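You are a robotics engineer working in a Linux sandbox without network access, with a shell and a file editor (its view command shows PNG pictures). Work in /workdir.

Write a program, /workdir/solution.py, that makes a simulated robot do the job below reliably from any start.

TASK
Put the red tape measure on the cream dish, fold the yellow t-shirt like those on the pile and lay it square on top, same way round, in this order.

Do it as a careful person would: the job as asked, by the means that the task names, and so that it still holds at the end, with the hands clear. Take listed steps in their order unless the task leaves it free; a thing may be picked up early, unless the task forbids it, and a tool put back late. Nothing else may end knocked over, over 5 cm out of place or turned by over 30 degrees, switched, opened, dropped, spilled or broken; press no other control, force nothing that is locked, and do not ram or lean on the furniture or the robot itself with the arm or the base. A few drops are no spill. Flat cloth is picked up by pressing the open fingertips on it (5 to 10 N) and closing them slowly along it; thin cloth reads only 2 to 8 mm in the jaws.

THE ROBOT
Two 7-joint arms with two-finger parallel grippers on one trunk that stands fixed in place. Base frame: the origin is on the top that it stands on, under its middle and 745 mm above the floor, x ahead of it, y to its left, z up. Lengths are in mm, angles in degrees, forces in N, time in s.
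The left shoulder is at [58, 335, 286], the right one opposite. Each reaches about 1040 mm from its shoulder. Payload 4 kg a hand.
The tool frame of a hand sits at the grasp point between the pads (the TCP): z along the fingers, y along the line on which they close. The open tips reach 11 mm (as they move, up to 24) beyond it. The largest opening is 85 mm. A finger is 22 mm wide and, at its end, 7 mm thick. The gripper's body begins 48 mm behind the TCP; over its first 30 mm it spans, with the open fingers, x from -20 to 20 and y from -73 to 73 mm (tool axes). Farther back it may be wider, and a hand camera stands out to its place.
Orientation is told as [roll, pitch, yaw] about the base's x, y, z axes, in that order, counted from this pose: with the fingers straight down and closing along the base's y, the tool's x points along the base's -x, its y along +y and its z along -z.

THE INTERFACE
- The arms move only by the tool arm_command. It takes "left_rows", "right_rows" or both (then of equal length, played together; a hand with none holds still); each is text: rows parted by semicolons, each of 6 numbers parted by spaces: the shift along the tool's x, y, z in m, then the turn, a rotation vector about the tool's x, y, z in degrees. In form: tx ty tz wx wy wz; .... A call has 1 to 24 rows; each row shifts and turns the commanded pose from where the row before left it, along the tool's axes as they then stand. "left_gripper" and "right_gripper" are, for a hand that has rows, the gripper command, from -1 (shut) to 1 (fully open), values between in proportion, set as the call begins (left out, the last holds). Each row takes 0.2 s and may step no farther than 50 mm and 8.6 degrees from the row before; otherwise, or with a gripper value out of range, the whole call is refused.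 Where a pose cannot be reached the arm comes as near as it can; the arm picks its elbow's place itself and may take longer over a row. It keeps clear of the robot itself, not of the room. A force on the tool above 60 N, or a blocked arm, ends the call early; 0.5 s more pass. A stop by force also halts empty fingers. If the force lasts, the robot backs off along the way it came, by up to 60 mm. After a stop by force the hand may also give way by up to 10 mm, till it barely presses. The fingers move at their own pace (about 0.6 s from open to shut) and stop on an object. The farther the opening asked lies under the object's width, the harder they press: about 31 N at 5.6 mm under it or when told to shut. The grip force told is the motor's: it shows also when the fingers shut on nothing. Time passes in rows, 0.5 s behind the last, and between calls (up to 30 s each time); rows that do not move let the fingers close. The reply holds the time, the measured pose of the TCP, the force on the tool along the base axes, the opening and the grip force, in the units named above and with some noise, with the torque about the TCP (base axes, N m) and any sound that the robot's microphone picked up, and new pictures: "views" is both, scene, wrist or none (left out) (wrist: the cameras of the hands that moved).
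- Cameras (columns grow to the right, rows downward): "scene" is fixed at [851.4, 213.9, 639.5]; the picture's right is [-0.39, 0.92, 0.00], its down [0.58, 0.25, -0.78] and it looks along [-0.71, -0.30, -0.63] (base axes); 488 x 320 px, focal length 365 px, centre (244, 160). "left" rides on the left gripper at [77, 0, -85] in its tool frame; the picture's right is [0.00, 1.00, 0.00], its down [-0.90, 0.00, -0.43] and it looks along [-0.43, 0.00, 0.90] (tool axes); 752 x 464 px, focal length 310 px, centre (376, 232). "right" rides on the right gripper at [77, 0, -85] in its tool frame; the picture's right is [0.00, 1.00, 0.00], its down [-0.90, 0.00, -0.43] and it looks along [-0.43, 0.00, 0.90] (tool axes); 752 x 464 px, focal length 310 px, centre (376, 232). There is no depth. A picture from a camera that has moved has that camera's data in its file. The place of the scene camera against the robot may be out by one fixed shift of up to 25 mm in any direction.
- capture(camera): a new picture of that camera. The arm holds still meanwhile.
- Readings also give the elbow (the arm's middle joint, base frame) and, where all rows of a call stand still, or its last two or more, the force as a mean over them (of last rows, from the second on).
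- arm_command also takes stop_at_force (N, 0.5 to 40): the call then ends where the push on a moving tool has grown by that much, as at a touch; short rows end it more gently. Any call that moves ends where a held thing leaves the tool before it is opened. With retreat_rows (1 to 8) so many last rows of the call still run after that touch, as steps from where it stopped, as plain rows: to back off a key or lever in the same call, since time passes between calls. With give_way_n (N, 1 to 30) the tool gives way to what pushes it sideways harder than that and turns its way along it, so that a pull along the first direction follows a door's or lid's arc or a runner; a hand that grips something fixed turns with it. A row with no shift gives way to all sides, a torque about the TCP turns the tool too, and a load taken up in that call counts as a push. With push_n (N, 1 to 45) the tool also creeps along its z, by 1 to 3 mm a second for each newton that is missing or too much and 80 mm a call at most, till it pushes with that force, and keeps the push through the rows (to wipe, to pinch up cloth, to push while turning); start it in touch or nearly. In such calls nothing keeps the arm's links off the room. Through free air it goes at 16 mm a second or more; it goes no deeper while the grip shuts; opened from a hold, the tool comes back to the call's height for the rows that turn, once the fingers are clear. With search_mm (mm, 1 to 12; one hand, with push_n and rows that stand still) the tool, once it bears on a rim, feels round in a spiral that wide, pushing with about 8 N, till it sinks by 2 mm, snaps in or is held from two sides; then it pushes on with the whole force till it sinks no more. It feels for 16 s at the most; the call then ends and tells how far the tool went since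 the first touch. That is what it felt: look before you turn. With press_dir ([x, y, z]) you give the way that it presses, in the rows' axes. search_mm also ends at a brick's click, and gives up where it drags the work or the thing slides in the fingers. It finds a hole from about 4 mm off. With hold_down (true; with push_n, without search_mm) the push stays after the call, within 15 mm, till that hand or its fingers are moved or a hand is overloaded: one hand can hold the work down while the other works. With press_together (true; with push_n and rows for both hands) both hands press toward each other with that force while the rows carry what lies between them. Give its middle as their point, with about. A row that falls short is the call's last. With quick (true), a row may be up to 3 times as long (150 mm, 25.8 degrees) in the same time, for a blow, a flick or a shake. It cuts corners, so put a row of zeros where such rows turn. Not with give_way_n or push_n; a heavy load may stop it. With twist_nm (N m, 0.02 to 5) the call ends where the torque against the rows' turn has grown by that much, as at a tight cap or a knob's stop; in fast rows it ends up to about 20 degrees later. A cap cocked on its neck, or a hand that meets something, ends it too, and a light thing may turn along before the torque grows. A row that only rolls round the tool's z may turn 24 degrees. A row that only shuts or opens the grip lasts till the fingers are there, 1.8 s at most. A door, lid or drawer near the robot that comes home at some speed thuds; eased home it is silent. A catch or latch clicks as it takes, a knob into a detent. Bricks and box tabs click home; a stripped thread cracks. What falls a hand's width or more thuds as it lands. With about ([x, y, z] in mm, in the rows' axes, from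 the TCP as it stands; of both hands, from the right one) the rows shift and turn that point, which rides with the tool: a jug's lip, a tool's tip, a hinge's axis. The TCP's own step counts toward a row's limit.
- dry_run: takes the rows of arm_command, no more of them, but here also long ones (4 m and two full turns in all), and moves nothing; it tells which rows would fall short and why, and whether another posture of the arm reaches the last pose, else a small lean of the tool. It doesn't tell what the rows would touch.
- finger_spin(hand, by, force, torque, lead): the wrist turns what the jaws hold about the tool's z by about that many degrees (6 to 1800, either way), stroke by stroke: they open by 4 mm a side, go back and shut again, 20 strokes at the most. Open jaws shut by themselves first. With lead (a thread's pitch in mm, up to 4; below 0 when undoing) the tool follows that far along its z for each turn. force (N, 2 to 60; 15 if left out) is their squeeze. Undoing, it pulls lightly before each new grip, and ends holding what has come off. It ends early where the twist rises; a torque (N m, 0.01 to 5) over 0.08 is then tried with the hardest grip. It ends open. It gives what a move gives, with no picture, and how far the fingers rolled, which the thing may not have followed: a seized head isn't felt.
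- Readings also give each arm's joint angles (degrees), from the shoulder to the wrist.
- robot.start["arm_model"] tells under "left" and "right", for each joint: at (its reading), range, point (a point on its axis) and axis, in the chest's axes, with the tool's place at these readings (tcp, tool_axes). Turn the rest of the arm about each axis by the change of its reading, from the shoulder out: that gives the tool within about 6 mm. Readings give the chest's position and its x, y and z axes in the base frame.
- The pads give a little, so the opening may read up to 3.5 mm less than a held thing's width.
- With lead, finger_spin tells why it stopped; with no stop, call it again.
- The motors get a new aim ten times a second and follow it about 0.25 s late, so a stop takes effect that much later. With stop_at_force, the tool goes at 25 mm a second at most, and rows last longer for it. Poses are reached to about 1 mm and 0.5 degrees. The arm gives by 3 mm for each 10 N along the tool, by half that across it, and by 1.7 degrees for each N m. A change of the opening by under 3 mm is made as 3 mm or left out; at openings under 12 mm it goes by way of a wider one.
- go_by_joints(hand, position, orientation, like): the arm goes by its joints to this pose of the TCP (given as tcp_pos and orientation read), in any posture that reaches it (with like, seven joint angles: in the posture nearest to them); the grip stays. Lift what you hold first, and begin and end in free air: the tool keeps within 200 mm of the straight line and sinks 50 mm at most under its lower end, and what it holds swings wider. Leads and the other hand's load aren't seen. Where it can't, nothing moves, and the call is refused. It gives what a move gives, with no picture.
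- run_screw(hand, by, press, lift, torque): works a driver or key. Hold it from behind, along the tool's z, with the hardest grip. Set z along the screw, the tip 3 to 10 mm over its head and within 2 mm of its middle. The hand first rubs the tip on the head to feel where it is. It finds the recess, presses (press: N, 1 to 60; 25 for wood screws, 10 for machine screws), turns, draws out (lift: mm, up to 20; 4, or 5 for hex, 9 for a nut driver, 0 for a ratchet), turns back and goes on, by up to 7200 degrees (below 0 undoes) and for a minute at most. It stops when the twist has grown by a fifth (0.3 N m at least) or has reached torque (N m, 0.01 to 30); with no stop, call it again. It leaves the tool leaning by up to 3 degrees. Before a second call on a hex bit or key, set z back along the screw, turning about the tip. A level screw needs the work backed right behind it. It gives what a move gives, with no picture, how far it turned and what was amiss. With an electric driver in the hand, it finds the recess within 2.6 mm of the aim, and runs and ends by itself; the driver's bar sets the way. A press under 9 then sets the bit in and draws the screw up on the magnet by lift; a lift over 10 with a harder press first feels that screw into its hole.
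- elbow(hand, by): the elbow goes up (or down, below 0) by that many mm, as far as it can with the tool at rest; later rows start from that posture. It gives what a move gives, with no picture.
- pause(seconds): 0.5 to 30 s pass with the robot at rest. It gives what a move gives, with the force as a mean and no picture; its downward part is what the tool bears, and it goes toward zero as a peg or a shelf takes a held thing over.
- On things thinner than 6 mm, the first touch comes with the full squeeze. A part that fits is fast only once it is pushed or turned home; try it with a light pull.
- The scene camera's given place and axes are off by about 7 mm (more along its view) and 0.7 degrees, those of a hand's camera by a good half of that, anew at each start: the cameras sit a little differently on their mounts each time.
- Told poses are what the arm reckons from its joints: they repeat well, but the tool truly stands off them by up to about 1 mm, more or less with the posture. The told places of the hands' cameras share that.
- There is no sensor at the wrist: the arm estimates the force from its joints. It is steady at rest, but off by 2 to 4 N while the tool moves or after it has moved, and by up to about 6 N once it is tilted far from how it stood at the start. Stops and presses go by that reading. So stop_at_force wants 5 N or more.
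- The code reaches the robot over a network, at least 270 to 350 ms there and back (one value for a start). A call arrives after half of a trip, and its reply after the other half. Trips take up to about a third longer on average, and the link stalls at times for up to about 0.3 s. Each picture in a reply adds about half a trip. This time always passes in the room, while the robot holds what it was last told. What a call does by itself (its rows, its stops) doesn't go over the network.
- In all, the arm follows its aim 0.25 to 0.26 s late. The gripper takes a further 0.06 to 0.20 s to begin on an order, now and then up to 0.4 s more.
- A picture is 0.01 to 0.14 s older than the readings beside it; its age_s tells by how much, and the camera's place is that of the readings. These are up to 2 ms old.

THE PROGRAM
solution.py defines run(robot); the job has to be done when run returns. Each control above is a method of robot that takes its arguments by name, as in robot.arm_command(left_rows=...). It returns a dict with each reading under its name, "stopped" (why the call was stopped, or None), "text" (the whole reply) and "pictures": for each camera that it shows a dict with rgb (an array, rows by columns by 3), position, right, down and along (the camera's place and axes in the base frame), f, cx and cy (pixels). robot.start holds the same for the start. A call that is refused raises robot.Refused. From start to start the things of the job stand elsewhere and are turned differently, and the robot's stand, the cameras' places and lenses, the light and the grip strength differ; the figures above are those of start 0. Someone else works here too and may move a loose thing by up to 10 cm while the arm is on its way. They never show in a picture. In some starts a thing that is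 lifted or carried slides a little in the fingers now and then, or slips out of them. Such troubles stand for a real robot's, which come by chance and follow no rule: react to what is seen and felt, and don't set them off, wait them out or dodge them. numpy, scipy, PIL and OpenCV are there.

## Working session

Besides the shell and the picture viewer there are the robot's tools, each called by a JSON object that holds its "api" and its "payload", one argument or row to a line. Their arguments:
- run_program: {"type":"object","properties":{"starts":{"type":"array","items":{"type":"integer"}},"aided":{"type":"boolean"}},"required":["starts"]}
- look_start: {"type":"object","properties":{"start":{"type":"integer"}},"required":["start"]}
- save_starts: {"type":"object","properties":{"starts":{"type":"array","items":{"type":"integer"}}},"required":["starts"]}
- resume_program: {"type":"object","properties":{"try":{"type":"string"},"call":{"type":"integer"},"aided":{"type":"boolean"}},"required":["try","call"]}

Start 0 reads:
time_s: 0.0
left_tcp_pos: [495.1, 224.9, 272.3]
left_orientation: [-0.1, -0.1, 0.1]
left_wrist_force: [0.0, 0.0, 0.0]
left_torque: [0.0, 0.0, 0.0]
left_gripper_width: 85.3
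left_gripper_force: 0.1
left_joint angles: [-17.4, 27.9, -48.1, 86.3, 21.1, 75.1, 147.2]
left_elbow: [242.0, 394.9, 659.9]
right_tcp_pos: [426.1, -172.5, 326.7]
right_orientation: [0.1, -0.1, 0.0]
right_wrist_force: [0.0, 0.0, 0.0]
right_torque: [0.0, 0.0, 0.0]
right_gripper_width: 85.3
right_gripper_force: 0.1
right_joint angles: [-15.4, 19.5, -53.5, 87.6, 15.7, 80.8, 141.0]
right_elbow: [189.0, -374.0, 684.0]
chest position: [0.1, -0.0, 285.9]
chest axes: [[1.0, 0.0002, 0.0], [-0.0002, 1.0, 0.0], [0.0, 0.0, 1.0]]
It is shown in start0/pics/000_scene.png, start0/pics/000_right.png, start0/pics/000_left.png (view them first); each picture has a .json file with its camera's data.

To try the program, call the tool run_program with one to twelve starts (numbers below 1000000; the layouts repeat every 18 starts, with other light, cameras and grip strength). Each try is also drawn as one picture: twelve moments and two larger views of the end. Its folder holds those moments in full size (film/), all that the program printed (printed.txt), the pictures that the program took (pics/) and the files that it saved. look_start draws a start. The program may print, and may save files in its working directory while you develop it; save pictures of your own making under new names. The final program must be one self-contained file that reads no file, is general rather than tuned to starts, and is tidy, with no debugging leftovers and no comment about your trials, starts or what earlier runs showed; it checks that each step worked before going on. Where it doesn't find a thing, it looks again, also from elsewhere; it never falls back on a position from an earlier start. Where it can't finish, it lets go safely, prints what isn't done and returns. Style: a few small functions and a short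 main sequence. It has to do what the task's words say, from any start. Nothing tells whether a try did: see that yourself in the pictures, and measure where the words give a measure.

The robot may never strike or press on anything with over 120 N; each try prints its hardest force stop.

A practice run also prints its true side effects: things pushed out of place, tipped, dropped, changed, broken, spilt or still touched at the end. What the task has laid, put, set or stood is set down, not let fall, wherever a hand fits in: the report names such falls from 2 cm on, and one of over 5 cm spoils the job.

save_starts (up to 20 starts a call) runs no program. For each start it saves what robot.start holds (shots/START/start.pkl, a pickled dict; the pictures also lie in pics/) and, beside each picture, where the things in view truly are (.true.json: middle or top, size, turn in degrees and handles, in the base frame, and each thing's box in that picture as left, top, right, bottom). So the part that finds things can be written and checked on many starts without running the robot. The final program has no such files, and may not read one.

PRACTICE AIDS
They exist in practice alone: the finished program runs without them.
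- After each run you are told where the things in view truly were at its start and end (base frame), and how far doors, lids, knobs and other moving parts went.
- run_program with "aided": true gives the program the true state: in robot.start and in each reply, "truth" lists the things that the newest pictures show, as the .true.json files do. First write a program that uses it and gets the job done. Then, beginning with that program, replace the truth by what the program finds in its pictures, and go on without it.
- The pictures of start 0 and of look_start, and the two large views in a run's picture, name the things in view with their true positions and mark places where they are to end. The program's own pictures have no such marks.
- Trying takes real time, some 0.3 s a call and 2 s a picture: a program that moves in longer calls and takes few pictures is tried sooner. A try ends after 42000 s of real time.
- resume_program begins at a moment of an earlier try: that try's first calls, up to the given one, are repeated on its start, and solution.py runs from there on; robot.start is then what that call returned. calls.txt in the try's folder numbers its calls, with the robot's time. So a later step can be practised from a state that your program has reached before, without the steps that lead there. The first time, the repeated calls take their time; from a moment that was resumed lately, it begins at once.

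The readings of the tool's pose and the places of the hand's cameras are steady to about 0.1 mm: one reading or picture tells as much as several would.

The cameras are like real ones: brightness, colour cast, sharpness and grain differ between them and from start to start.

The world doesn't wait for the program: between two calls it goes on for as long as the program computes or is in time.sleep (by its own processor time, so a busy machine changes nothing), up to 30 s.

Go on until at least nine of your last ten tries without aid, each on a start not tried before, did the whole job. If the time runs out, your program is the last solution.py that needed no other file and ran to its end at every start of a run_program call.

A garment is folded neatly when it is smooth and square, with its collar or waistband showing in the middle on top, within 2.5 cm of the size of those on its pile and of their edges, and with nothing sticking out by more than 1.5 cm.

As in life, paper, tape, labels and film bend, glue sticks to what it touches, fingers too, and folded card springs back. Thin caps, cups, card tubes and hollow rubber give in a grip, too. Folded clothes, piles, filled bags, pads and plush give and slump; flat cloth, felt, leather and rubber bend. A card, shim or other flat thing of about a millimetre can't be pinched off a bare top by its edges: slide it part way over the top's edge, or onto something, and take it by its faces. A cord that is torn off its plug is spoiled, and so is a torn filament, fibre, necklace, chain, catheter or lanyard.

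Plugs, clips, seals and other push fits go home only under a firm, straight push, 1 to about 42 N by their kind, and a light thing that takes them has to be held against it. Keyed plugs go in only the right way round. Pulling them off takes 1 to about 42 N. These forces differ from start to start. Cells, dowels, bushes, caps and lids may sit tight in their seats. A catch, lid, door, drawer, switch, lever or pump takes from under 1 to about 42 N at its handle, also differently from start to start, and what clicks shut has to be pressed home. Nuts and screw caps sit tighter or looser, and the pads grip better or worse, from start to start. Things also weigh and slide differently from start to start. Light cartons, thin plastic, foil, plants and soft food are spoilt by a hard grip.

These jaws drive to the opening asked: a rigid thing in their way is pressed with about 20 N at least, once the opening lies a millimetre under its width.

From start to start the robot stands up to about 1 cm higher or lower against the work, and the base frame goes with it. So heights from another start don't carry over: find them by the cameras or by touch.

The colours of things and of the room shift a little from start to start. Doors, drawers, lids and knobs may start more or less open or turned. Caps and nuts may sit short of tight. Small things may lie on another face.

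```bash
cd /workdir; ls -laR . | head -50; cat start0/pics/*.json; nproc; free -g; python3 -V
```

```text
.:
total 16
drwxr-xr-x  4 agent agent 4096 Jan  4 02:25 .
drwxr-xr-x 22 root  root  4096 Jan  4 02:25 ..
drwxr-xr-x  2 agent agent 4096 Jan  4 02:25 pics
drwxr-xr-x  3 agent agent 4096 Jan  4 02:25 start0

./pics:
total 8
drwxr-xr-x 2 agent agent 4096 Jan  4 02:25 .
drwxr-xr-x 4 agent agent 4096 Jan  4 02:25 ..

./start0:
total 12
drwxr-xr-x 3 agent agent 4096 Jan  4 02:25 .
drwxr-xr-x 4 agent agent 4096 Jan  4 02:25 ..
drwxr-xr-x 2 agent agent 4096 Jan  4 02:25 pics

./start0/pics:
total 1128
drwxr-xr-x 2 agent agent   4096 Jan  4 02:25 .
drwxr-xr-x 3 agent agent   4096 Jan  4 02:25 ..
-rw-r--r-- 1 agent agent    192 Jan  1  1970 000_left.json
-rw-r--r-- 1 agent agent 422942 Jan  1  1970 000_left.png
-rw-r--r-- 1 agent agent    193 Jan  1  1970 000_right.json
-rw-r--r-- 1 agent agent 476556 Jan  1  1970 000_right.png
-rw-r--r-- 1 agent agent    195 Jan  1  1970 000_scene.json
-rw-r--r-- 1 agent agent 227067 Jan  1  1970 000_scene.png
{"position": [418.1, 225.0, 357.1], "right": [-0.0033, 1.0, -0.0001], "down": [0.9017, 0.003, 0.4323], "along": [0.4323, 0.0013, -0.9017], "f": 310.4, "cx": 376.0, "cy": 232.0, "age_s": 0.021}{"position": [348.5, -173.1, 410.4], "right": [-0.0017, 1.0, 0.0022], "down": [0.9017, 0.0006, 0.4323], "along": [0.4323, 0.0028, -0.9017], "f": 310.4, "cx": 376.0, "cy": 232.0, "age_s": 0.032}{"position": [851.4, 213.9, 639.5], "right": [-0.3917, 0.9201, 0.0], "down": [0.5808, 0.2473, -0.7755], "along": [-0.7136, -0.3038, -0.6313], "f": 365.3, "cx": 244.0, "cy": 160.0, "age_s": 0.014}2
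               total        used        free      shared  buff/cache   available
Mem:               3           0           3           0           0           3
Swap:              0           0           0
Python 3.13.15
```

View /workdir/start0/pics/000_scene.png

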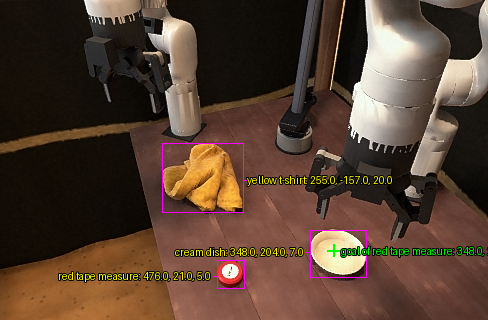

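View /workdir/start0/pics/000_right.png

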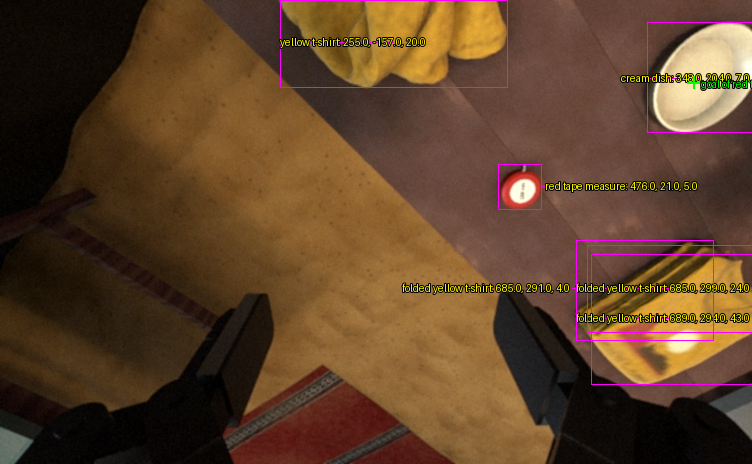

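View /workdir/start0/pics/000_left.png

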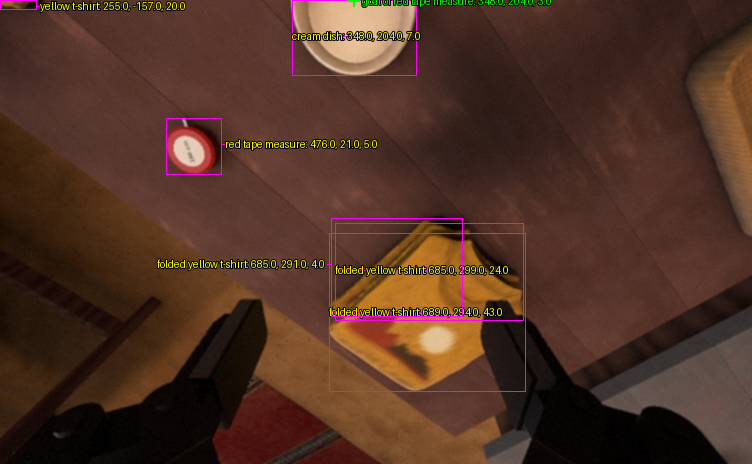

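{"api": "save_starts", "payload": {
  "starts": [0,1,2,3,4,5,6,7,8,9,10,11,12,13,14,15,16,17]
}}

```text
shots/0: start.pkl, pics/000_scene.true.json, pics/000_right.true.json, pics/000_left.true.json
shots/1: start.pkl, pics/000_scene.true.json, pics/000_right.true.json, pics/000_left.true.json
shots/2: start.pkl, pics/000_scene.true.json, pics/000_right.true.json, pics/000_left.true.json
shots/3: start.pkl, pics/000_scene.true.json, pics/000_right.true.json, pics/000_left.true.json
shots/4: start.pkl, pics/000_scene.true.json, pics/000_right.true.json, pics/000_left.true.json
shots/5: start.pkl, pics/000_scene.true.json, pics/000_right.true.json, pics/000_left.true.json
shots/6: start.pkl, pics/000_scene.true.json, pics/000_right.true.json, pics/000_left.true.json
shots/7: start.pkl, pics/000_scene.true.json, pics/000_right.true.json, pics/000_left.true.json
shots/8: start.pkl, pics/000_scene.true.json, pics/000_right.true.json, pics/000_left.true.json
shots/9: start.pkl, pics/000_scene.true.json, pics/000_right.true.json, pics/000_left.true.json
shots/10: start.pkl, pics/000_scene.true.json, pics/000_right.true.json, pics/000_left.true.json
shots/11: start.pkl, pics/000_scene.true.json, pics/000_right.true.json, pics/000_left.true.json
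shots/12: start.pkl, pics/000_scene.true.json, pics/000_right.true.json, pics/000_left.true.json
shots/13: start.pkl, pics/000_scene.true.json, pics/000_right.true.json, pics/000_left.true.json
shots/14: start.pkl, pics/000_scene.true.json, pics/000_right.true.json, pics/000_left.true.json
shots/15: start.pkl, pics/000_scene.true.json, pics/000_right.true.json, pics/000_left.true.json
shots/16: start.pkl, pics/000_scene.true.json, pics/000_right.true.json, pics/000_left.true.json
shots/17: start.pkl, pics/000_scene.true.json, pics/000_right.true.json, pics/000_left.true.json
```

```bash
cd /workdir; ls shots/0 shots/0/pics; cat shots/0/pics/*.true.json; python3 -c "
import pickle
d=pickle.load(open('shots/0/start.pkl','rb'))
for k,v in d.items():
    if k!='pictures': print(k,':',v)
for k,v in d['pictures'].items():
    print(k,{a:(b if a!='rgb' else b.shape) for a,b in v.items()})
"; pip list 2>/dev/null; which gcc g++ cc clang
```

```text
shots/0:
pics
start.pkl

shots/0/pics:
000_left.json
000_left.png
000_left.true.json
000_right.json
000_right.png
000_right.true.json
000_scene.json
000_scene.png
000_scene.true.json
{"time_s": 0.0, "things": [{"name": "red tape measure", "centre": [476.0, 21.0, 5.0], "size": [59.0, 52.0, 20.0], "yaw": -172.0, "tilt": 0, "foot_top_z": [-5.0, 15.0], "box": [166, 118, 221, 174]}, {"name": "cream dish", "centre": [348.0, 204.0, 7.0], "size": [112.0, 109.0, 23.0], "yaw": 157.0, "tilt": 0, "foot_top_z": [-5.0, 18.0], "box": [292, 0, 416, 75]}, {"name": "yellow t-shirt", "centre": [255.0, -157.0, 20.0], "corners": [[303.0, -32.0, 2.0], [141.0, -166.0, 2.0], [263.0, -274.0, 0.0], [351.0, -187.0, 26.0]], "top_z": 68.0, "own_corners": [[254.0, -138.0, -4.0], [213.0, -191.0, -4.0], [188.0, -225.0, 0.0], [299.0, -69.0, -4.0]], "lies_open": 0.24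, "neck": [148.0, -200.0, -4.0], "box": [0, 0, 36, 9]}, {"name": "folded yellow t-shirt", "centre": [689.0, 294.0, 43.0], "corners": [[821.0, 266.0, 43.0], [690.0, 424.0, 49.0], [560.0, 290.0, 50.0], [723.0, 165.0, 44.0]], "top_z": 54.0, "box": [329, 233, 525, 391]}, {"name": "folded yellow t-shirt", "centre": [685.0, 299.0, 24.0], "corners": [[817.0, 273.0, 25.0], [684.0, 428.0, 28.0], [557.0, 292.0, 31.0], [721.0, 171.0, 25.0]], "top_z": 34.0, "box": [335, 223, 523, 320]}, {"name": "folded yellow t-shirt", "centre": [685.0, 291.0, 4.0], "corners": [[815.0, 259.0, 6.0], [691.0, 418.0, 11.0], [558.0, 289.0, 12.0], [716.0, 162.0, 7.0]], "top_z": 14.0, "box": [331, 218, 462, 316]}]}{"time_s": 0.0, "things": [{"name": "red tape measure", "centre": [476.0, 21.0, 5.0], "size": [59.0, 52.0, 20.0], "yaw": -172.0, "tilt": 0, "foot_top_z": [-5.0, 15.0], "box": [498, 164, 541, 209]}, {"name": "cream dish", "centre": [348.0, 204.0, 7.0], "size": [112.0, 109.0, 23.0], "yaw": 157.0, "tilt": 0, "foot_top_z": [-5.0, 18.0], "box": [647, 22, 752, 132]}, {"name": "yellow t-shirt", "centre": [255.0, -157.0, 20.0], "corners": [[303.0, -32.0, 2.0], [141.0, -166.0, 2.0], [263.0, -274.0, 0.0], [351.0, -187.0, 26.0]], "top_z": 68.0, "own_corners": [[254.0, -138.0, -4.0], [213.0, -191.0, -4.0], [188.0, -225.0, 0.0], [299.0, -69.0, -4.0]], "lies_open": 0.24, "neck": [148.0, -200.0, -4.0], "box": [280, 0, 507, 87]}, {"name": "folded yellow t-shirt", "centre": [689.0, 294.0, 43.0], "corners": [[821.0, 266.0, 43.0], [690.0, 424.0, 49.0], [560.0, 290.0, 50.0], [723.0, 165.0, 44.0]], "top_z": 54.0, "box": [591, 254, 752, 384]}, {"name": "folded yellow t-shirt", "centre": [685.0, 299.0, 24.0], "corners": [[817.0, 273.0, 25.0], [684.0, 428.0, 28.0], [557.0, 292.0, 31.0], [721.0, 171.0, 25.0]], "top_z":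 34.0, "box": [587, 245, 752, 332]}, {"name": "folded yellow t-shirt", "centre": [685.0, 291.0, 4.0], "corners": [[815.0, 259.0, 6.0], [691.0, 418.0, 11.0], [558.0, 289.0, 12.0], [716.0, 162.0, 7.0]], "top_z": 14.0, "box": [576, 240, 713, 340]}]}{"time_s": 0.0, "things": [{"name": "red tape measure", "centre": [476.0, 21.0, 5.0], "size": [59.0, 52.0, 20.0], "yaw": -172.0, "tilt": 0, "foot_top_z": [-5.0, 15.0], "box": [217, 260, 244, 288]}, {"name": "cream dish", "centre": [348.0, 204.0, 7.0], "size": [112.0, 109.0, 23.0], "yaw": 157.0, "tilt": 0, "foot_top_z": [-5.0, 18.0], "box": [310, 230, 366, 277]}, {"name": "yellow t-shirt", "centre": [255.0, -157.0, 20.0], "corners": [[303.0, -32.0, 2.0], [141.0, -166.0, 2.0], [263.0, -274.0, 0.0], [351.0, -187.0, 26.0]], "top_z": 68.0, "own_corners": [[254.0, -138.0, -4.0], [213.0, -191.0, -4.0], [188.0, -225.0, 0.0], [299.0, -69.0, -4.0]], "lies_open": 0.24, "neck": [148.0, -200.0, -4.0], "box": [162, 143, 243, 212]}, {"name": "folded yellow t-shirt", "centre": [689.0, 294.0, 43.0], "corners": [[821.0, 266.0, 43.0], [690.0, 424.0, 49.0], [560.0, 290.0, 50.0], [723.0, 165.0, 44.0]], "top_z": 54.0}, {"name": "folded yellow t-shirt", "centre": [685.0, 299.0, 24.0], "corners": [[817.0, 273.0, 25.0], [684.0, 428.0, 28.0], [557.0, 292.0, 31.0], [721.0, 171.0, 25.0]], "top_z": 34.0}, {"name": "folded yellow t-shirt", "centre": [685.0, 291.0, 4.0], "corners": [[815.0, 259.0, 6.0], [691.0, 418.0, 11.0], [558.0, 289.0, 12.0], [716.0, 162.0, 7.0]], "top_z": 14.0}]}stopped : None
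text : time_s: 0.0
left_tcp_pos: [495.1, 224.9, 272.3]
left_orientation: [-0.1, -0.1, 0.1]
left_wrist_force: [0.0, 0.0, 0.0]
left_torque: [0.0, 0.0, 0.0]
left_gripper_width: 85.3
left_gripper_force: 0.1
left_joint angles: [-17.4, 27.9, -48.1, 86.3, 21.1, 75.1, 147.2]
left_elbow: [242.0, 394.9, 659.9]
right_tcp_pos: [426.1, -172.5, 326.7]
right_orientation: [0.1, -0.1, 0.0]
right_wrist_force: [0.0, 0.0, 0.0]
right_torque: [0.0, 0.0, 0.0]
right_gripper_width: 85.3
right_gripper_force: 0.1
right_joint angles: [-15.4, 19.5, -53.5, 87.6, 15.7, 80.8, 141.0]
right_elbow: [189.0, -374.0, 684.0]
chest position: [0.1, -0.0, 285.9]
chest axes: [[1.0, 0.0002, 0.0], [-0.0002, 1.0, 0.0], [0.0, 0.0, 1.0]]
time_s : 0.0
left_tcp_pos : [495.1, 224.9, 272.3]
left_orientation : [-0.1, -0.1, 0.1]
left_wrist_force : [0.0, 0.0, 0.0]
left_torque : [0.0, 0.0, 0.0]
left_gripper_width : 85.3
left_gripper_force : 0.1
left_joint angles : [-17.4, 27.9, -48.1, 86.3, 21.1, 75.1, 147.2]
left_elbow : [242.0, 394.9, 659.9]
right_tcp_pos : [426.1, -172.5, 326.7]
right_orientation : [0.1, -0.1, 0.0]
right_wrist_force : [0.0, 0.0, 0.0]
right_torque : [0.0, 0.0, 0.0]
right_gripper_width : 85.3
right_gripper_force : 0.1
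right_joint angles : [-15.4, 19.5, -53.5, 87.6, 15.7, 80.8, 141.0]
right_elbow : [189.0, -374.0, 684.0]
chest position : [0.1, -0.0, 285.9]
chest axes : [[1.0, 0.0002, 0.0], [-0.0002, 1.0, 0.0], [0.0, 0.0, 1.0]]
arm_model : {'left': {'at': [-17.45, 27.93, -48.06, 86.29, 21.1, 75.14, 147.24], 'range': [[-175.0, 175.0], [-126.0, 126.0], [-175.0, 175.0], [2.0, 145.0], [-175.0, 175.0], [-117.0, 117.0], [-175.0, 175.0]], 'point': [[60.0, 330.0, -128.3], [58.4, 335.1, 0.0], [150.5, 370.8, 185.9], [241.8, 395.0, 374.0], [408.6, 280.8, 323.0], [494.7, 225.3, 296.0], [494.8, 225.0, 128.5]], 'axis': [[0.0, 0.0, -1.0], [-0.2999, 0.954, 0.0], [0.4468, 0.1405, 0.8835], [0.4265, 0.8347, -0.3484], [0.8137, -0.5223, -0.2552], [0.5401, 0.8416, -0.0003], [0.0009, -0.001, -1.0]], 'slides': [False, False, False, False, False, False, False], 'tcp': [494.9, 224.9, -13.5], 'tool_axes': [[-1.0, -0.0012, -0.0009], [-0.0012, 1.0, -0.001], [0.0009, -0.001, -1.0]]}, 'right': {'at': [-15.44, 19.5, -53.53, 87.58, 15.75, 80.78, 140.98], 'range': [[-175.0, 175.0], [-126.0, 126.0], [-175.0, 175.0], [2.0, 145.0], [-175.0, 175.0], [-117.0, 117.0], [-175.0, 175.0]], 'point': [[60.0, -330.0, -128.3], [58.6, -335.2, 0.0], [124.6, -360.0, 198.3], [188.6, -373.8, 398.4], [344.8, -239.3, 367.0], [426.0, -173.3, 350.3], [426.1, -172.9, 182.8]], 'axis': [[0.0, 0.0, 1.0], [0.2662, 0.9639, 0.0], [-0.3218, 0.0888, -0.9426], [-0.5724, 0.7748, 0.2684], [-0.7671, -0.6217, 0.1585], [-0.6296, 0.7769, 0.0004], [-0.001, -0.0014, 1.0]], 'slides': [False, False, False, False, False, False, False], 'tcp': [426.2, -172.7, 40.8], 'tool_axes': [[-1.0, 0.0, -0.001], [0.0, 1.0, 0.0014], [0.001, 0.0014, -1.0]]}}
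scene {'position': array([851.4, 213.9, 639.5]), 'right': array([-0.3917,  0.9201,  0.    ]), 'down': array([ 0.5808,  0.2473, -0.7755]), 'along': array([-0.7136, -0.3038, -0.6313]), 'f': 365.3, 'cx': 244.0, 'cy': 160.0, 'age_s': 0.014, 'rgb': (320, 488, 3)}
right {'position': array([ 348.5, -173.1,  410.4]), 'right': array([-0.0017,  1.    ,  0.0022]), 'down': array([9.017e-01, 6.000e-04, 4.323e-01]), 'along': array([ 0.4323,  0.0028, -0.9017]), 'f': 310.4, 'cx': 376.0, 'cy': 232.0, 'age_s': 0.032, 'rgb': (464, 752, 3)}
left {'position': array([418.1, 225. , 357.1]), 'right': array([-3.3e-03,  1.0e+00, -1.0e-04]), 'down': array([0.9017, 0.003 , 0.4323]), 'along': array([ 0.4323,  0.0013, -0.9017]), 'f': 310.4, 'cx': 376.0, 'cy': 232.0, 'age_s': 0.021, 'rgb': (464, 752, 3)}which: no gcc in (/usr/local/sbin:/usr/local/bin:/usr/sbin:/usr/bin:/sbin:/bin)
which: no g++ in (/usr/local/sbin:/usr/local/bin:/usr/sbin:/usr/bin:/sbin:/bin)
which: no cc in (/usr/local/sbin:/usr/local/bin:/usr/sbin:/usr/bin:/sbin:/bin)
which: no clang in (/usr/local/sbin:/usr/local/bin:/usr/sbin:/usr/bin:/sbin:/bin)
```

```bash
cd /workdir; mkdir -p dev; cat > dev/mont.py <<'E'
import pickle, numpy as np, cv2, json, sys
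def mont(starts, out):
    rows=[]
    for s in starts:
        d=pickle.load(open(f'shots/{s}/start.pkl','rb'))
        ims=[cv2.resize(d['pictures'][k]['rgb'],(520,320),interpolation=cv2.INTER_AREA) for k in ('scene','right','left')]
        r=np.hstack(ims).copy()
        cv2.putText(r,str(s),(5,25),0,0.9,(0,255,0),2)
        rows.append(r)
    cv2.imwrite(out,np.vstack(rows)[...,::-1])
for i in range(0,18,4):
    mont([s for s in range(i,min(18,i+4))],f'dev/m{i}.png')
for s in range(18):
    seen={}
    for k in ('scene','right','left'):
        for t in json.load(open(f'shots/{s}/pics/000_{k}.true.json'))['things']:
            t.pop('box',None)
            seen[(t['name'],tuple(t.get('centre',t.get('top',[]))))]=t
    d=pickle.load(open(f'shots/{s}/start.pkl','rb'))
    print('==',s,d['left_tcp_pos'],d['right_tcp_pos'],d['pictures']['scene']['position'],d['pictures']['scene']['along'],d['pictures']['scene']['f'],d['pictures']['left']['f'],d['chest position'])
    for t in seen.values(): print('  ',json.dumps(t).replace('.0','').replace('"',''))
E
python3 dev/mont.py; python3 -c "
import numpy,scipy,cv2,PIL;print(numpy.__version__,scipy.__version__,cv2.__version__)
import pkgutil;print([m.name for m in pkgutil.iter_modules() if 'site-packages' in str(m.module_finder)])"
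```

```text
== 0 [495.1, 224.9, 272.3] [426.1, -172.5, 326.7] [851.4 213.9 639.5] [-0.7136 -0.3038 -0.6313] 365.3 310.4 [0.1, -0.0, 285.9]
   {name: red tape measure, centre: [476, 21, 5], size: [59, 52, 20], yaw: -172, tilt: 0, foot_top_z: [-5, 15]}
   {name: cream dish, centre: [348, 204, 7], size: [112, 109, 23], yaw: 157, tilt: 0, foot_top_z: [-5, 18]}
   {name: yellow t-shirt, centre: [255, -157, 20], corners: [[303, -32, 2], [141, -166, 2], [263, -274, 0], [351, -187, 26]], top_z: 68, own_corners: [[254, -138, -4], [213, -191, -4], [188, -225, 0], [299, -69, -4]], lies_open: 0.24, neck: [148, -200, -4]}
   {name: folded yellow t-shirt, centre: [689, 294, 43], corners: [[821, 266, 43], [690, 424, 49], [560, 290, 50], [723, 165, 44]], top_z: 54}
   {name: folded yellow t-shirt, centre: [685, 299, 24], corners: [[817, 273, 25], [684, 428, 28], [557, 292, 31], [721, 171, 25]], top_z: 34}
   {name: folded yellow t-shirt, centre: [685, 291, 4], corners: [[815, 259, 6], [691, 418, 11], [558, 289, 12], [716, 162, 7]], top_z: 14}
== 1 [410.2, 207.2, 345.2] [432.7, -154.6, 352.8] [1094.   327.9  821.1] [-0.741  -0.3021 -0.5997] 439.6 310.4 [0.1, -0.1, 285.6]
   {name: red tape measure, centre: [450, 95, 4], size: [59, 52, 20], yaw: -93, tilt: 0, foot_top_z: [-6, 14]}
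   {name: cream dish, centre: [339, 229, 6], size: [112, 109, 23], yaw: -112, tilt: 0, foot_top_z: [-6, 17]}
   {name: yellow t-shirt, centre: [207, -80, 19], corners: [[306, -104, 17], [238, 51, 1], [95, -104, 2], [231, -195, -1]], top_z: 67, own_corners: [[205, -61, -5], [171, -119, -5], [150, -156, -1], [239, 14, -5]], lies_open: 0.23, neck: [107, -137, -5]}
   {name: folded yellow t-shirt, centre: [603, 283, 42], corners: [[626, 411, 48], [475, 300, 49], [615, 150, 43], [728, 233, 42]], top_z: 53}
   {name: folded yellow t-shirt, centre: [600, 289, 23], corners: [[621, 416, 27], [472, 303, 30], [615, 157, 24], [726, 241, 24]], top_z: 33}
   {name: folded yellow t-shirt, centre: [599, 280, 3], corners: [[626, 405, 10], [473, 300, 11], [607, 149, 6], [722, 227, 5]], top_z: 13}
== 2 [497.1, 332.0, 290.6] [444.0, -118.9, 315.7] [877.6 507.9 603.8] [-0.6552 -0.4708 -0.5909] 318.4 310.4 [0.1, -0.0, 286.0]
   {name: red tape measure, centre: [329, 73, 2], size: [59, 52, 20], yaw: 110, tilt: 0, foot_top_z: [-8, 12]}
   {name: cream dish, centre: [439, 384, 4], size: [112, 109, 23], yaw: 151, tilt: 0, foot_top_z: [-8, 15]}
   {name: yellow t-shirt, centre: [206, -153, 17], corners: [[305, -175, 15], [234, -22, -1], [94, -179, 0], [231, -267, -3]], top_z: 65, own_corners: [[203, -134, -7], [170, -193, -7], [150, -230, -3], [236, -59, -7]], lies_open: 0.24, neck: [107, -212, -7]}
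   {name: folded yellow t-shirt, centre: [628, 214, 40], corners: [[758, 178, 40], [636, 343, 46], [499, 216, 47], [656, 83, 41]], top_z: 51}
   {name: folded yellow t-shirt, centre: [624, 219, 21], corners: [[755, 186, 22], [631, 347, 25], [496, 218, 28], [654, 89, 22]], top_z: 31}
   {name: folded yellow t-shirt, centre: [624, 210, 1], corners: [[753, 172, 3], [637, 337, 8], [497, 216, 9], [648, 80, 4]], top_z: 11}
   {name: shallow palm tray, centre: [455, 630, 14], size: [260, 150, 45], yaw: 35, tilt: 0, foot_top_z: [-8, 37]}
== 3 [540.9, 45.8, 310.4] [499.0, -390.7, 266.8] [1209.7  -38.4  899.1] [-0.7895 -0.0904 -0.6071] 439.6 310.4 [0.1, 0.0, 285.8]
   {name: red tape measure, centre: [372, -95, 8], size: [59, 52, 20], yaw: 83, tilt: 0, foot_top_z: [-2, 18]}
   {name: cream dish, centre: [353, 138, 10], size: [112, 109, 23], yaw: 109, tilt: 0, foot_top_z: [-2, 21]}
   {name: yellow t-shirt, centre: [199, -105, 24], corners: [[300, -104, 29], [206, 29, 5], [93, -149, 6], [243, -214, 3]], top_z: 71, own_corners: [[193, -88, -1], [170, -150, -1], [156, -190, 3], [214, -8, -1]], lies_open: 0.24, neck: [111, -179, -1]}
   {name: folded yellow t-shirt, centre: [557, 324, 46], corners: [[692, 310, 46], [545, 453, 52], [430, 306, 54], [606, 200, 47]], top_z: 58}
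   {name: folded yellow t-shirt, centre: [553, 329, 27], corners: [[687, 317, 28], [539, 457, 31], [427, 308, 34], [603, 206, 29]], top_z: 37}
   {name: folded yellow t-shirt, centre: [555, 321, 7], corners: [[687, 303, 9], [546, 448, 14], [428, 306, 15], [599, 196, 10]], top_z: 17}
== 4 [458.6, 427.7, 311.8] [375.9, -10.6, 261.1] [ 860.3 -119.8  706. ] [-0.7318  0.2797 -0.6215] 380.4 310.4 [0.2, -0.2, 285.8]
   {name: red tape measure, centre: [351, 433, 7], size: [59, 52, 20], yaw: -95, tilt: 0, foot_top_z: [-3, 17]}
   {name: cream dish, centre: [312, 270, 8], size: [112, 109, 23], yaw: 74, tilt: 0, foot_top_z: [-3, 20]}
   {name: yellow t-shirt, centre: [143, -129, 22], corners: [[158, 5, 4], [35, -166, 4], [180, -240, 2], [243, -133, 28]], top_z: 70, own_corners: [[138, -111, -2], [111, -172, -2], [95, -211, 2], [163, -32, -2]], lies_open: 0.24, neck: [50, -197, -2]}
   {name: folded yellow t-shirt, centre: [606, 319, 45], corners: [[738, 344, 44], [557, 439, 51], [489, 264, 52], [688, 214, 46]], top_z: 56}
   {name: folded yellow t-shirt, centre: [600, 322, 26], corners: [[732, 350, 27], [549, 440, 30], [485, 265, 32], [684, 218, 27]], top_z: 36}
   {name: folded yellow t-shirt, centre: [604, 314, 6], corners: [[736, 336, 8], [559, 434, 13], [474, 298, 11], [682, 208, 9]], top_z: 16}
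   {name: shallow palm tray, centre: [301, 655, 19], size: [260, 150, 45], yaw: 47, tilt: 0, foot_top_z: [-3, 42]}
== 5 [365.1, 90.7, 334.9] [535.7, -371.2, 281.1] [-92.7 280.  821.9] [ 0.3138 -0.5041 -0.8046] 324.4 310.4 [0.1, -0.0, 285.9]
   {name: red tape measure, centre: [218, 134, 10], size: [59, 52, 20], yaw: -77, tilt: 0, foot_top_z: [0, 20]}
   {name: cream dish, centre: [326, 53, 12], size: [112, 109, 23], yaw: 81, tilt: 0, foot_top_z: [0, 23]}
   {name: yellow t-shirt, centre: [121, -114, 25], corners: [[221, -105, 31], [119, 21, 7], [18, -165, 7], [172, -219, 5]], top_z: 73, own_corners: [[113, -97, 1], [95, -161, 1], [84, -202, 5], [128, -16, 1]], lies_open: 0.24, neck: [38, -193, 1]}
   {name: folded yellow t-shirt, centre: [446, 302, 48], corners: [[581, 305, 48], [417, 429, 54], [321, 269, 55], [509, 185, 49]], top_z: 59}
   {name: folded yellow t-shirt, centre: [441, 306, 29], corners: [[575, 312, 30], [411, 432, 33], [318, 270, 36], [506, 190, 30]], top_z: 39}
   {name: folded yellow t-shirt, centre: [443, 298, 9], corners: [[577, 298, 11], [419, 424, 16], [313, 304, 15], [502, 180, 12]], top_z: 19}
== 6 [474.3, 378.4, 303.8] [376.0, -8.5, 267.1] [ 681.2 -431.9  614.3] [-0.546   0.6147 -0.5693] 417.8 310.4 [-0.2, 0.0, 285.8]
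   {name: red tape measure, centre: [431, 170, 7], size: [59, 52, 20], yaw: -95, tilt: 0, foot_top_z: [-3, 17]}
   {name: cream dish, centre: [391, 440, 8], size: [112, 109, 23], yaw: 99, tilt: 0, foot_top_z: [-3, 20]}
   {name: yellow t-shirt, centre: [258, -141, 22], corners: [[357, -161, 28], [293, -11, 4], [145, -162, 4], [278, -257, 2]], top_z: 70, own_corners: [[256, -123, -2], [221, -179, -2], [199, -215, 2], [293, -49, -2]], lies_open: 0.24, neck: [156, -195, -2]}
   {name: folded yellow t-shirt, centre: [732, 282, 45], corners: [[774, 405, 51], [608, 318, 52], [724, 149, 46], [848, 214, 44]], top_z: 56}
   {name: folded yellow t-shirt, centre: [730, 288, 26], corners: [[769, 411, 30], [606, 321, 32], [724, 155, 27], [847, 222, 27]], top_z: 36}
   {name: folded yellow t-shirt, centre: [727, 280, 6], corners: [[772, 399, 13], [606, 318, 14], [716, 148, 9], [841, 209, 8]], top_z: 16}
   {name: shallow palm tray, centre: [528, 661, 19], size: [260, 150, 45], yaw: 37, tilt: 0, foot_top_z: [-3, 42]}
== 7 [427.6, 168.4, 311.8] [432.9, -153.2, 285.5] [-300.2 -492.2  629.7] [ 0.4207  0.7307 -0.5376] 439.6 310.4 [-0.0, -0.1, 285.7]
   {name: red tape measure, centre: [139, 54, 8], size: [59, 52, 20], yaw: 175, tilt: 0, foot_top_z: [-2, 18]}
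   {name: cream dish, centre: [38, 175, 10], size: [112, 109, 23], yaw: -84, tilt: 0, foot_top_z: [-2, 22]}
   {name: yellow t-shirt, centre: [206, -114, 24], corners: [[241, -20, 29], [84, -58, 6], [207, -229, 6], [323, -114, 4]], top_z: 71, own_corners: [[187, -113, 0], [237, -158, 0], [268, -186, 4], [120, -65, -1]], lies_open: 0.24, neck: [241, -224, 0]}
== 8 [480.7, 404.2, 342.2] [372.2, -55.2, 297.3] [776.1 368.8 756.9] [-0.6171 -0.277  -0.7365] 316.4 310.4 [0.2, -0.0, 285.7]
   {name: red tape measure, centre: [540, 144, 6], size: [59, 52, 20], yaw: -147, tilt: 0, foot_top_z: [-4, 16]}
   {name: cream dish, centre: [327, 413, 8], size: [112, 109, 23], yaw: -58, tilt: 0, foot_top_z: [-4, 20]}
   {name: yellow t-shirt, centre: [210, -1, 22], corners: [[309, 16, 28], [198, 133, 4], [112, -59, 4], [269, -102, 2]], top_z: 69, own_corners: [[202, 16, -2], [188, -49, -2], [180, -91, 2], [210, 98, -3]], lies_open: 0.24, neck: [134, -86, -2]}
   {name: folded yellow t-shirt, centre: [636, 299, 45], corners: [[768, 273, 44], [635, 429, 51], [507, 292, 52], [673, 171, 45]], top_z: 56}
   {name: folded yellow t-shirt, centre: [632, 304, 25], corners: [[765, 281, 27], [629, 433, 30], [504, 294, 32], [671, 177, 27]], top_z: 35}
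   {name: folded yellow t-shirt, centre: [633, 296, 6], corners: [[763, 267, 8], [636, 423, 13], [506, 292, 14], [665, 168, 9]], top_z: 16}
== 9 [430.8, 330.1, 355.7] [446.7, -107.3, 300.5] [778.6 156.  763.9] [-0.6834 -0.0676 -0.7269] 381.5 310.4 [0.0, 0.0, 285.7]
   {name: red tape measure, centre: [401, 179, 10], size: [59, 52, 20], yaw: 53, tilt: 0, foot_top_z: [0, 20]}
   {name: cream dish, centre: [253, 258, 11], size: [112, 109, 23], yaw: -130, tilt: 0, foot_top_z: [0, 23]}
   {name: yellow t-shirt, centre: [257, -137, 25], corners: [[354, -112, 31], [233, -5, 7], [164, -204, 7], [325, -233, 5]], top_z: 73, own_corners: [[247, -121, 1], [239, -187, 1], [235, -229, 5], [248, -39, 1]], lies_open: 0.24, neck: [188, -229, 1]}
   {name: folded yellow t-shirt, centre: [530, 435, 48], corners: [[665, 436, 47], [503, 562, 54], [406, 403, 55], [592, 317, 49]], top_z: 59}
   {name: folded yellow t-shirt, centre: [525, 439, 29], corners: [[660, 443, 30], [497, 565, 33], [402, 404, 35], [589, 323, 30]], top_z: 39}
   {name: folded yellow t-shirt, centre: [528, 431, 9], corners: [[662, 429, 11], [505, 557, 16], [404, 402, 17], [586, 313, 12]], top_z: 19}
== 10 [425.0, 175.0, 265.4] [434.0, -150.6, 355.0] [-146.5 -411.3  833.6] [ 0.3332  0.5207 -0.786 ] 412.6 310.4 [-0.2, 0.1, 286.0]
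   {name: red tape measure, centre: [226, 211, 9], size: [59, 52, 20], yaw: 126, tilt: 0, foot_top_z: [-1, 19]}
   {name: cream dish, centre: [38, 201, 11], size: [112, 109, 23], yaw: -81, tilt: 0, foot_top_z: [-1, 23]}
   {name: yellow t-shirt, centre: [223, -185, 25], corners: [[267, -95, 30], [106, -117, 7], [213, -299, 7], [339, -196, 5]], top_z: 72, own_corners: [[204, -182, 0], [249, -231, 1], [278, -262, 5], [142, -127, 0]], lies_open: 0.24, neck: [248, -297, 1]}
   {name: folded yellow t-shirt, centre: [283, 410, 48], corners: [[197, 507, 53], [190, 320, 55], [395, 337, 48], [400, 477, 47]], top_z: 59}
   {name: folded yellow t-shirt, centre: [277, 411, 28], corners: [[392, 480, 30], [190, 506, 33], [187, 320, 35], [390, 341, 30]], top_z: 38}
   {name: folded yellow t-shirt, centre: [283, 405, 9], corners: [[201, 503, 15], [190, 319, 16], [392, 330, 12], [400, 469, 11]], top_z: 19}
== 11 [445.3, 113.8, 257.0] [484.5, -246.2, 259.8] [693.  848.8 706.1] [-0.4353 -0.7402 -0.5125] 439.6 310.4 [-0.1, 0.0, 285.7]
   {name: red tape measure, centre: [388, -2, 3], size: [59, 52, 20], yaw: -95, tilt: 0, foot_top_z: [-7, 13]}
   {name: cream dish, centre: [330, 186, 4], size: [112, 109, 23], yaw: 43, tilt: 0, foot_top_z: [-7, 16]}
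   {name: yellow t-shirt, centre: [182, -80, 18], corners: [[279, -50, 15], [141, 49, 0], [98, -158, 0], [261, -166, -2]], top_z: 66, own_corners: [[169, -65, -6], [170, -132, -6], [171, -174, -2], [161, 17, -7]], lies_open: 0.24, neck: [125, -180, -6]}
   {name: folded yellow t-shirt, centre: [587, 361, 41], corners: [[722, 369, 40], [555, 486, 47], [465, 322, 48], [655, 246, 41]], top_z: 52}
   {name: folded yellow t-shirt, centre: [583, 365, 21], corners: [[717, 375, 23], [548, 489, 26], [461, 324, 28], [652, 251, 23]], top_z: 32}
   {name: folded yellow t-shirt, centre: [585, 357, 2], corners: [[719, 361, 4], [557, 481, 9], [463, 321, 10], [649, 241, 5]], top_z: 12}
== 12 [581.3, 384.7, 260.3] [433.8, -151.9, 255.8] [945.6 120.1 679.8] [-0.8162  0.0349 -0.5767] 439.6 310.4 [-0.1, 0.1, 285.7]
   {name: red tape measure, centre: [339, 34, 7], size: [59, 52, 20], yaw: -49, tilt: 0, foot_top_z: [-3, 17]}
   {name: cream dish, centre: [219, 361, 8], size: [112, 109, 23], yaw: -59, tilt: 0, foot_top_z: [-3, 20]}
   {name: yellow t-shirt, centre: [241, -99, 22], corners: [[342, -97, 28], [249, 35, 4], [135, -143, 4], [285, -208, 2]], top_z: 70, own_corners: [[235, -81, -2], [212, -144, -2], [198, -184, 2], [256, -1, -3]], lies_open: 0.24, neck: [153, -173, -2]}
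   {name: folded yellow t-shirt, centre: [601, 249, 45], corners: [[736, 249, 44], [576, 376, 51], [476, 218, 52], [662, 131, 45]], top_z: 56}
   {name: folded yellow t-shirt, centre: [597, 253, 25], corners: [[731, 256, 27], [569, 379, 30], [473, 220, 32], [659, 136, 27]], top_z: 36}
   {name: folded yellow t-shirt, centre: [599, 245, 6], corners: [[733, 242, 8], [577, 371, 13], [468, 254, 11], [656, 126, 9]], top_z: 16}
   {name: shallow palm tray, centre: [367, 653, 19], size: [260, 150, 45], yaw: 45, tilt: 0, foot_top_z: [-3, 42]}
== 13 [497.0, 382.2, 260.8] [374.3, -37.2, 315.7] [833.5 -68.8 719.8] [-0.692   0.2502 -0.6771] 431.2 310.4 [0.0, -0.1, 285.9]
   {name: red tape measure, centre: [363, 380, 3], size: [59, 52, 20], yaw: -46, tilt: 0, foot_top_z: [-7, 13]}
   {name: cream dish, centre: [345, 124, 5], size: [112, 109, 23], yaw: -52, tilt: 0, foot_top_z: [-7, 16]}
   {name: yellow t-shirt, centre: [159, -57, 18], corners: [[260, -61, 24], [175, 77, 0], [51, -93, 1], [196, -168, -2]], top_z: 66, own_corners: [[155, -38, -6], [128, -99, -6], [111, -138, -2], [180, 40, -6]], lies_open: 0.24, neck: [67, -124, -6]}
   {name: folded yellow t-shirt, centre: [623, 371, 41], corners: [[758, 367, 41], [601, 498, 47], [497, 343, 48], [680, 250, 42]], top_z: 52}
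   {name: folded yellow t-shirt, centre: [618, 375, 22], corners: [[753, 373, 23], [594, 501, 26], [494, 344, 29], [678, 256, 23]], top_z: 32}
   {name: folded yellow t-shirt, centre: [620, 367, 2], corners: [[754, 359, 4], [602, 493, 9], [496, 342, 10], [674, 246, 5]], top_z: 12}
   {name: shallow palm tray, centre: [346, 711, 15], size: [260, 150, 45], yaw: 45, tilt: 0, foot_top_z: [-7, 38]}
== 14 [411.7, 488.5, 316.3] [374.7, -24.5, 284.3] [761.7 409.7 796.3] [-0.6307 -0.2486 -0.7352] 320.9 310.4 [0.1, -0.0, 285.8]
   {name: red tape measure, centre: [442, 143, 5], size: [59, 52, 20], yaw: 94, tilt: 0, foot_top_z: [-5, 15]}
   {name: cream dish, centre: [334, 482, 6], size: [112, 109, 23], yaw: 128, tilt: 0, foot_top_z: [-5, 18]}
   {name: yellow t-shirt, centre: [119, -135, 20], corners: [[220, -126, 18], [106, -1, 2], [21, -194, 2], [179, -236, 0]], top_z: 68, own_corners: [[111, -118, -4], [98, -184, -4], [90, -225, 0], [119, -36, -4]], lies_open: 0.24, neck: [43, -221, -4]}
   {name: folded yellow t-shirt, centre: [565, 365, 43], corners: [[697, 340, 42], [564, 495, 49], [436, 358, 50], [602, 237, 44]], top_z: 54}
   {name: folded yellow t-shirt, centre: [561, 370, 24], corners: [[694, 347, 25], [558, 499, 28], [433, 360, 30], [600, 243, 25]], top_z: 34}
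   {name: folded yellow t-shirt, centre: [562, 362, 4], corners: [[564, 489, 11], [435, 358, 12], [595, 234, 7], [692, 333, 6]], top_z: 14}
   {name: shallow palm tray, centre: [291, 698, 17], size: [260, 150, 45], yaw: 44, tilt: 0, foot_top_z: [-5, 40]}
== 15 [429.1, 457.7, 251.5] [374.6, 36.4, 325.9] [650.3 -99.1 850. ] [-0.5532  0.2765 -0.7858] 381.8 310.4 [-0.1, 0.0, 285.8]
   {name: red tape measure, centre: [295, 275, 1], size: [59, 52, 20], yaw: -143, tilt: 0, foot_top_z: [-9, 11]}
   {name: cream dish, centre: [311, 460, 2], size: [112, 109, 23], yaw: 123, tilt: 0, foot_top_z: [-9, 14]}
   {name: yellow t-shirt, centre: [130, -78, 16], corners: [[230, -71, 22], [131, 57, -2], [26, -126, -2], [178, -184, -4]], top_z: 64, own_corners: [[123, -60, -8], [103, -124, -8], [91, -164, -4], [140, 21, -8]], lies_open: 0.24, neck: [45, -155, -8]}
   {name: folded yellow t-shirt, centre: [668, 324, 39], corners: [[798, 288, 38], [677, 453, 45], [539, 327, 46], [696, 193, 40]], top_z: 50}
   {name: shallow palm tray, centre: [425, 704, 13], size: [260, 150, 45], yaw: 36, tilt: 0, foot_top_z: [-9, 36]}
   {name: folded yellow t-shirt, centre: [665, 329, 20], corners: [[795, 296, 21], [671, 458, 24], [536, 329, 26], [694, 199, 21]], top_z: 30}
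   {name: folded yellow t-shirt, centre: [665, 320, 0], corners: [[793, 282, 2], [677, 448, 7], [541, 363, 5], [688, 191, 3]], top_z: 10}
== 16 [467.5, 589.4, 259.1] [376.3, 7.8, 317.1] [771.  695.9 695. ] [-0.5767 -0.5565 -0.5981] 371.6 310.4 [-0.1, -0.1, 285.7]
   {name: red tape measure, centre: [385, 259, 5], size: [59, 52, 20], yaw: 72, tilt: 0, foot_top_z: [-5, 15]}
   {name: cream dish, centre: [330, 417, 7], size: [112, 109, 23], yaw: -61, tilt: 0, foot_top_z: [-5, 19]}
   {name: yellow t-shirt, centre: [137, -94, 21], corners: [[235, -70, 26], [115, 39, 3], [43, -160, 3], [203, -190, 1]], top_z: 69, own_corners: [[127, -78, -3], [119, -144, -3], [114, -186, 1], [130, 5, -4]], lies_open: 0.24, neck: [67, -185, -3]}
   {name: shallow palm tray, centre: [389, 721, 18], size: [260, 150, 45], yaw: 38, tilt: 0, foot_top_z: [-5, 40]}
   {name: folded yellow t-shirt, centre: [613, 334, 44], corners: [[629, 462, 50], [485, 343, 51], [634, 202, 44], [741, 291, 43]], top_z: 55}
   {name: folded yellow t-shirt, centre: [610, 339, 24], corners: [[623, 467, 29], [482, 345, 31], [632, 208, 26], [738, 299, 26]], top_z: 35}
   {name: folded yellow t-shirt, centre: [609, 330, 5], corners: [[629, 457, 12], [488, 379, 10], [626, 199, 8], [735, 285, 7]], top_z: 15}
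== 17 [365.1, 90.8, 336.9] [438.2, -321.9, 271.5] [-369.3 -441.4  674.1] [ 0.6348  0.4822 -0.6037] 420.1 310.4 [-0.2, 0.0, 285.7]
   {name: red tape measure, centre: [94, -175, 8], size: [59, 52, 20], yaw: 144, tilt: 0, foot_top_z: [-2, 18]}
   {name: cream dish, centre: [504, -161, 10], size: [112, 109, 23], yaw: 139, tilt: 0, foot_top_z: [-2, 22]}
   {name: yellow t-shirt, centre: [200, 107, 24], corners: [[267, -10, 6], [265, 201, 6], [104, 174, 4], [117, 51, 30]], top_z: 71, own_corners: [[215, 95, 0], [200, 160, 0], [190, 201, 4], [241, 17, -1]], lies_open: 0.24, neck: [234, 217, 0]}
   {name: folded yellow t-shirt, centre: [190, -509, 47], corners: [[280, -603, 53], [278, -416, 54], [75, -442, 47], [76, -582, 46]], top_z: 58}
   {name: shallow palm tray, centre: [615, -548, 21], size: [260, 150, 45], yaw: -88, tilt: 0, foot_top_z: [-2, 43]}
   {name: folded yellow t-shirt, centre: [196, -510, 27], corners: [[287, -601, 32], [282, -415, 34], [80, -445, 29], [84, -585, 29]], top_z: 37}
   {name: folded yellow t-shirt, centre: [190, -505, 8], corners: [[276, -599, 15], [279, -414, 16], [78, -435, 11], [75, -574, 10]], top_z: 18}
2.3.5 1.16.1 4.12.0
['OpenGL', 'PIL', 'absl', 'etils', 'fsspec', 'glfw', 'importlib_resources', 'mujoco', 'numpy', 'scipy', 'typing_extensions', 'zipp']
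```

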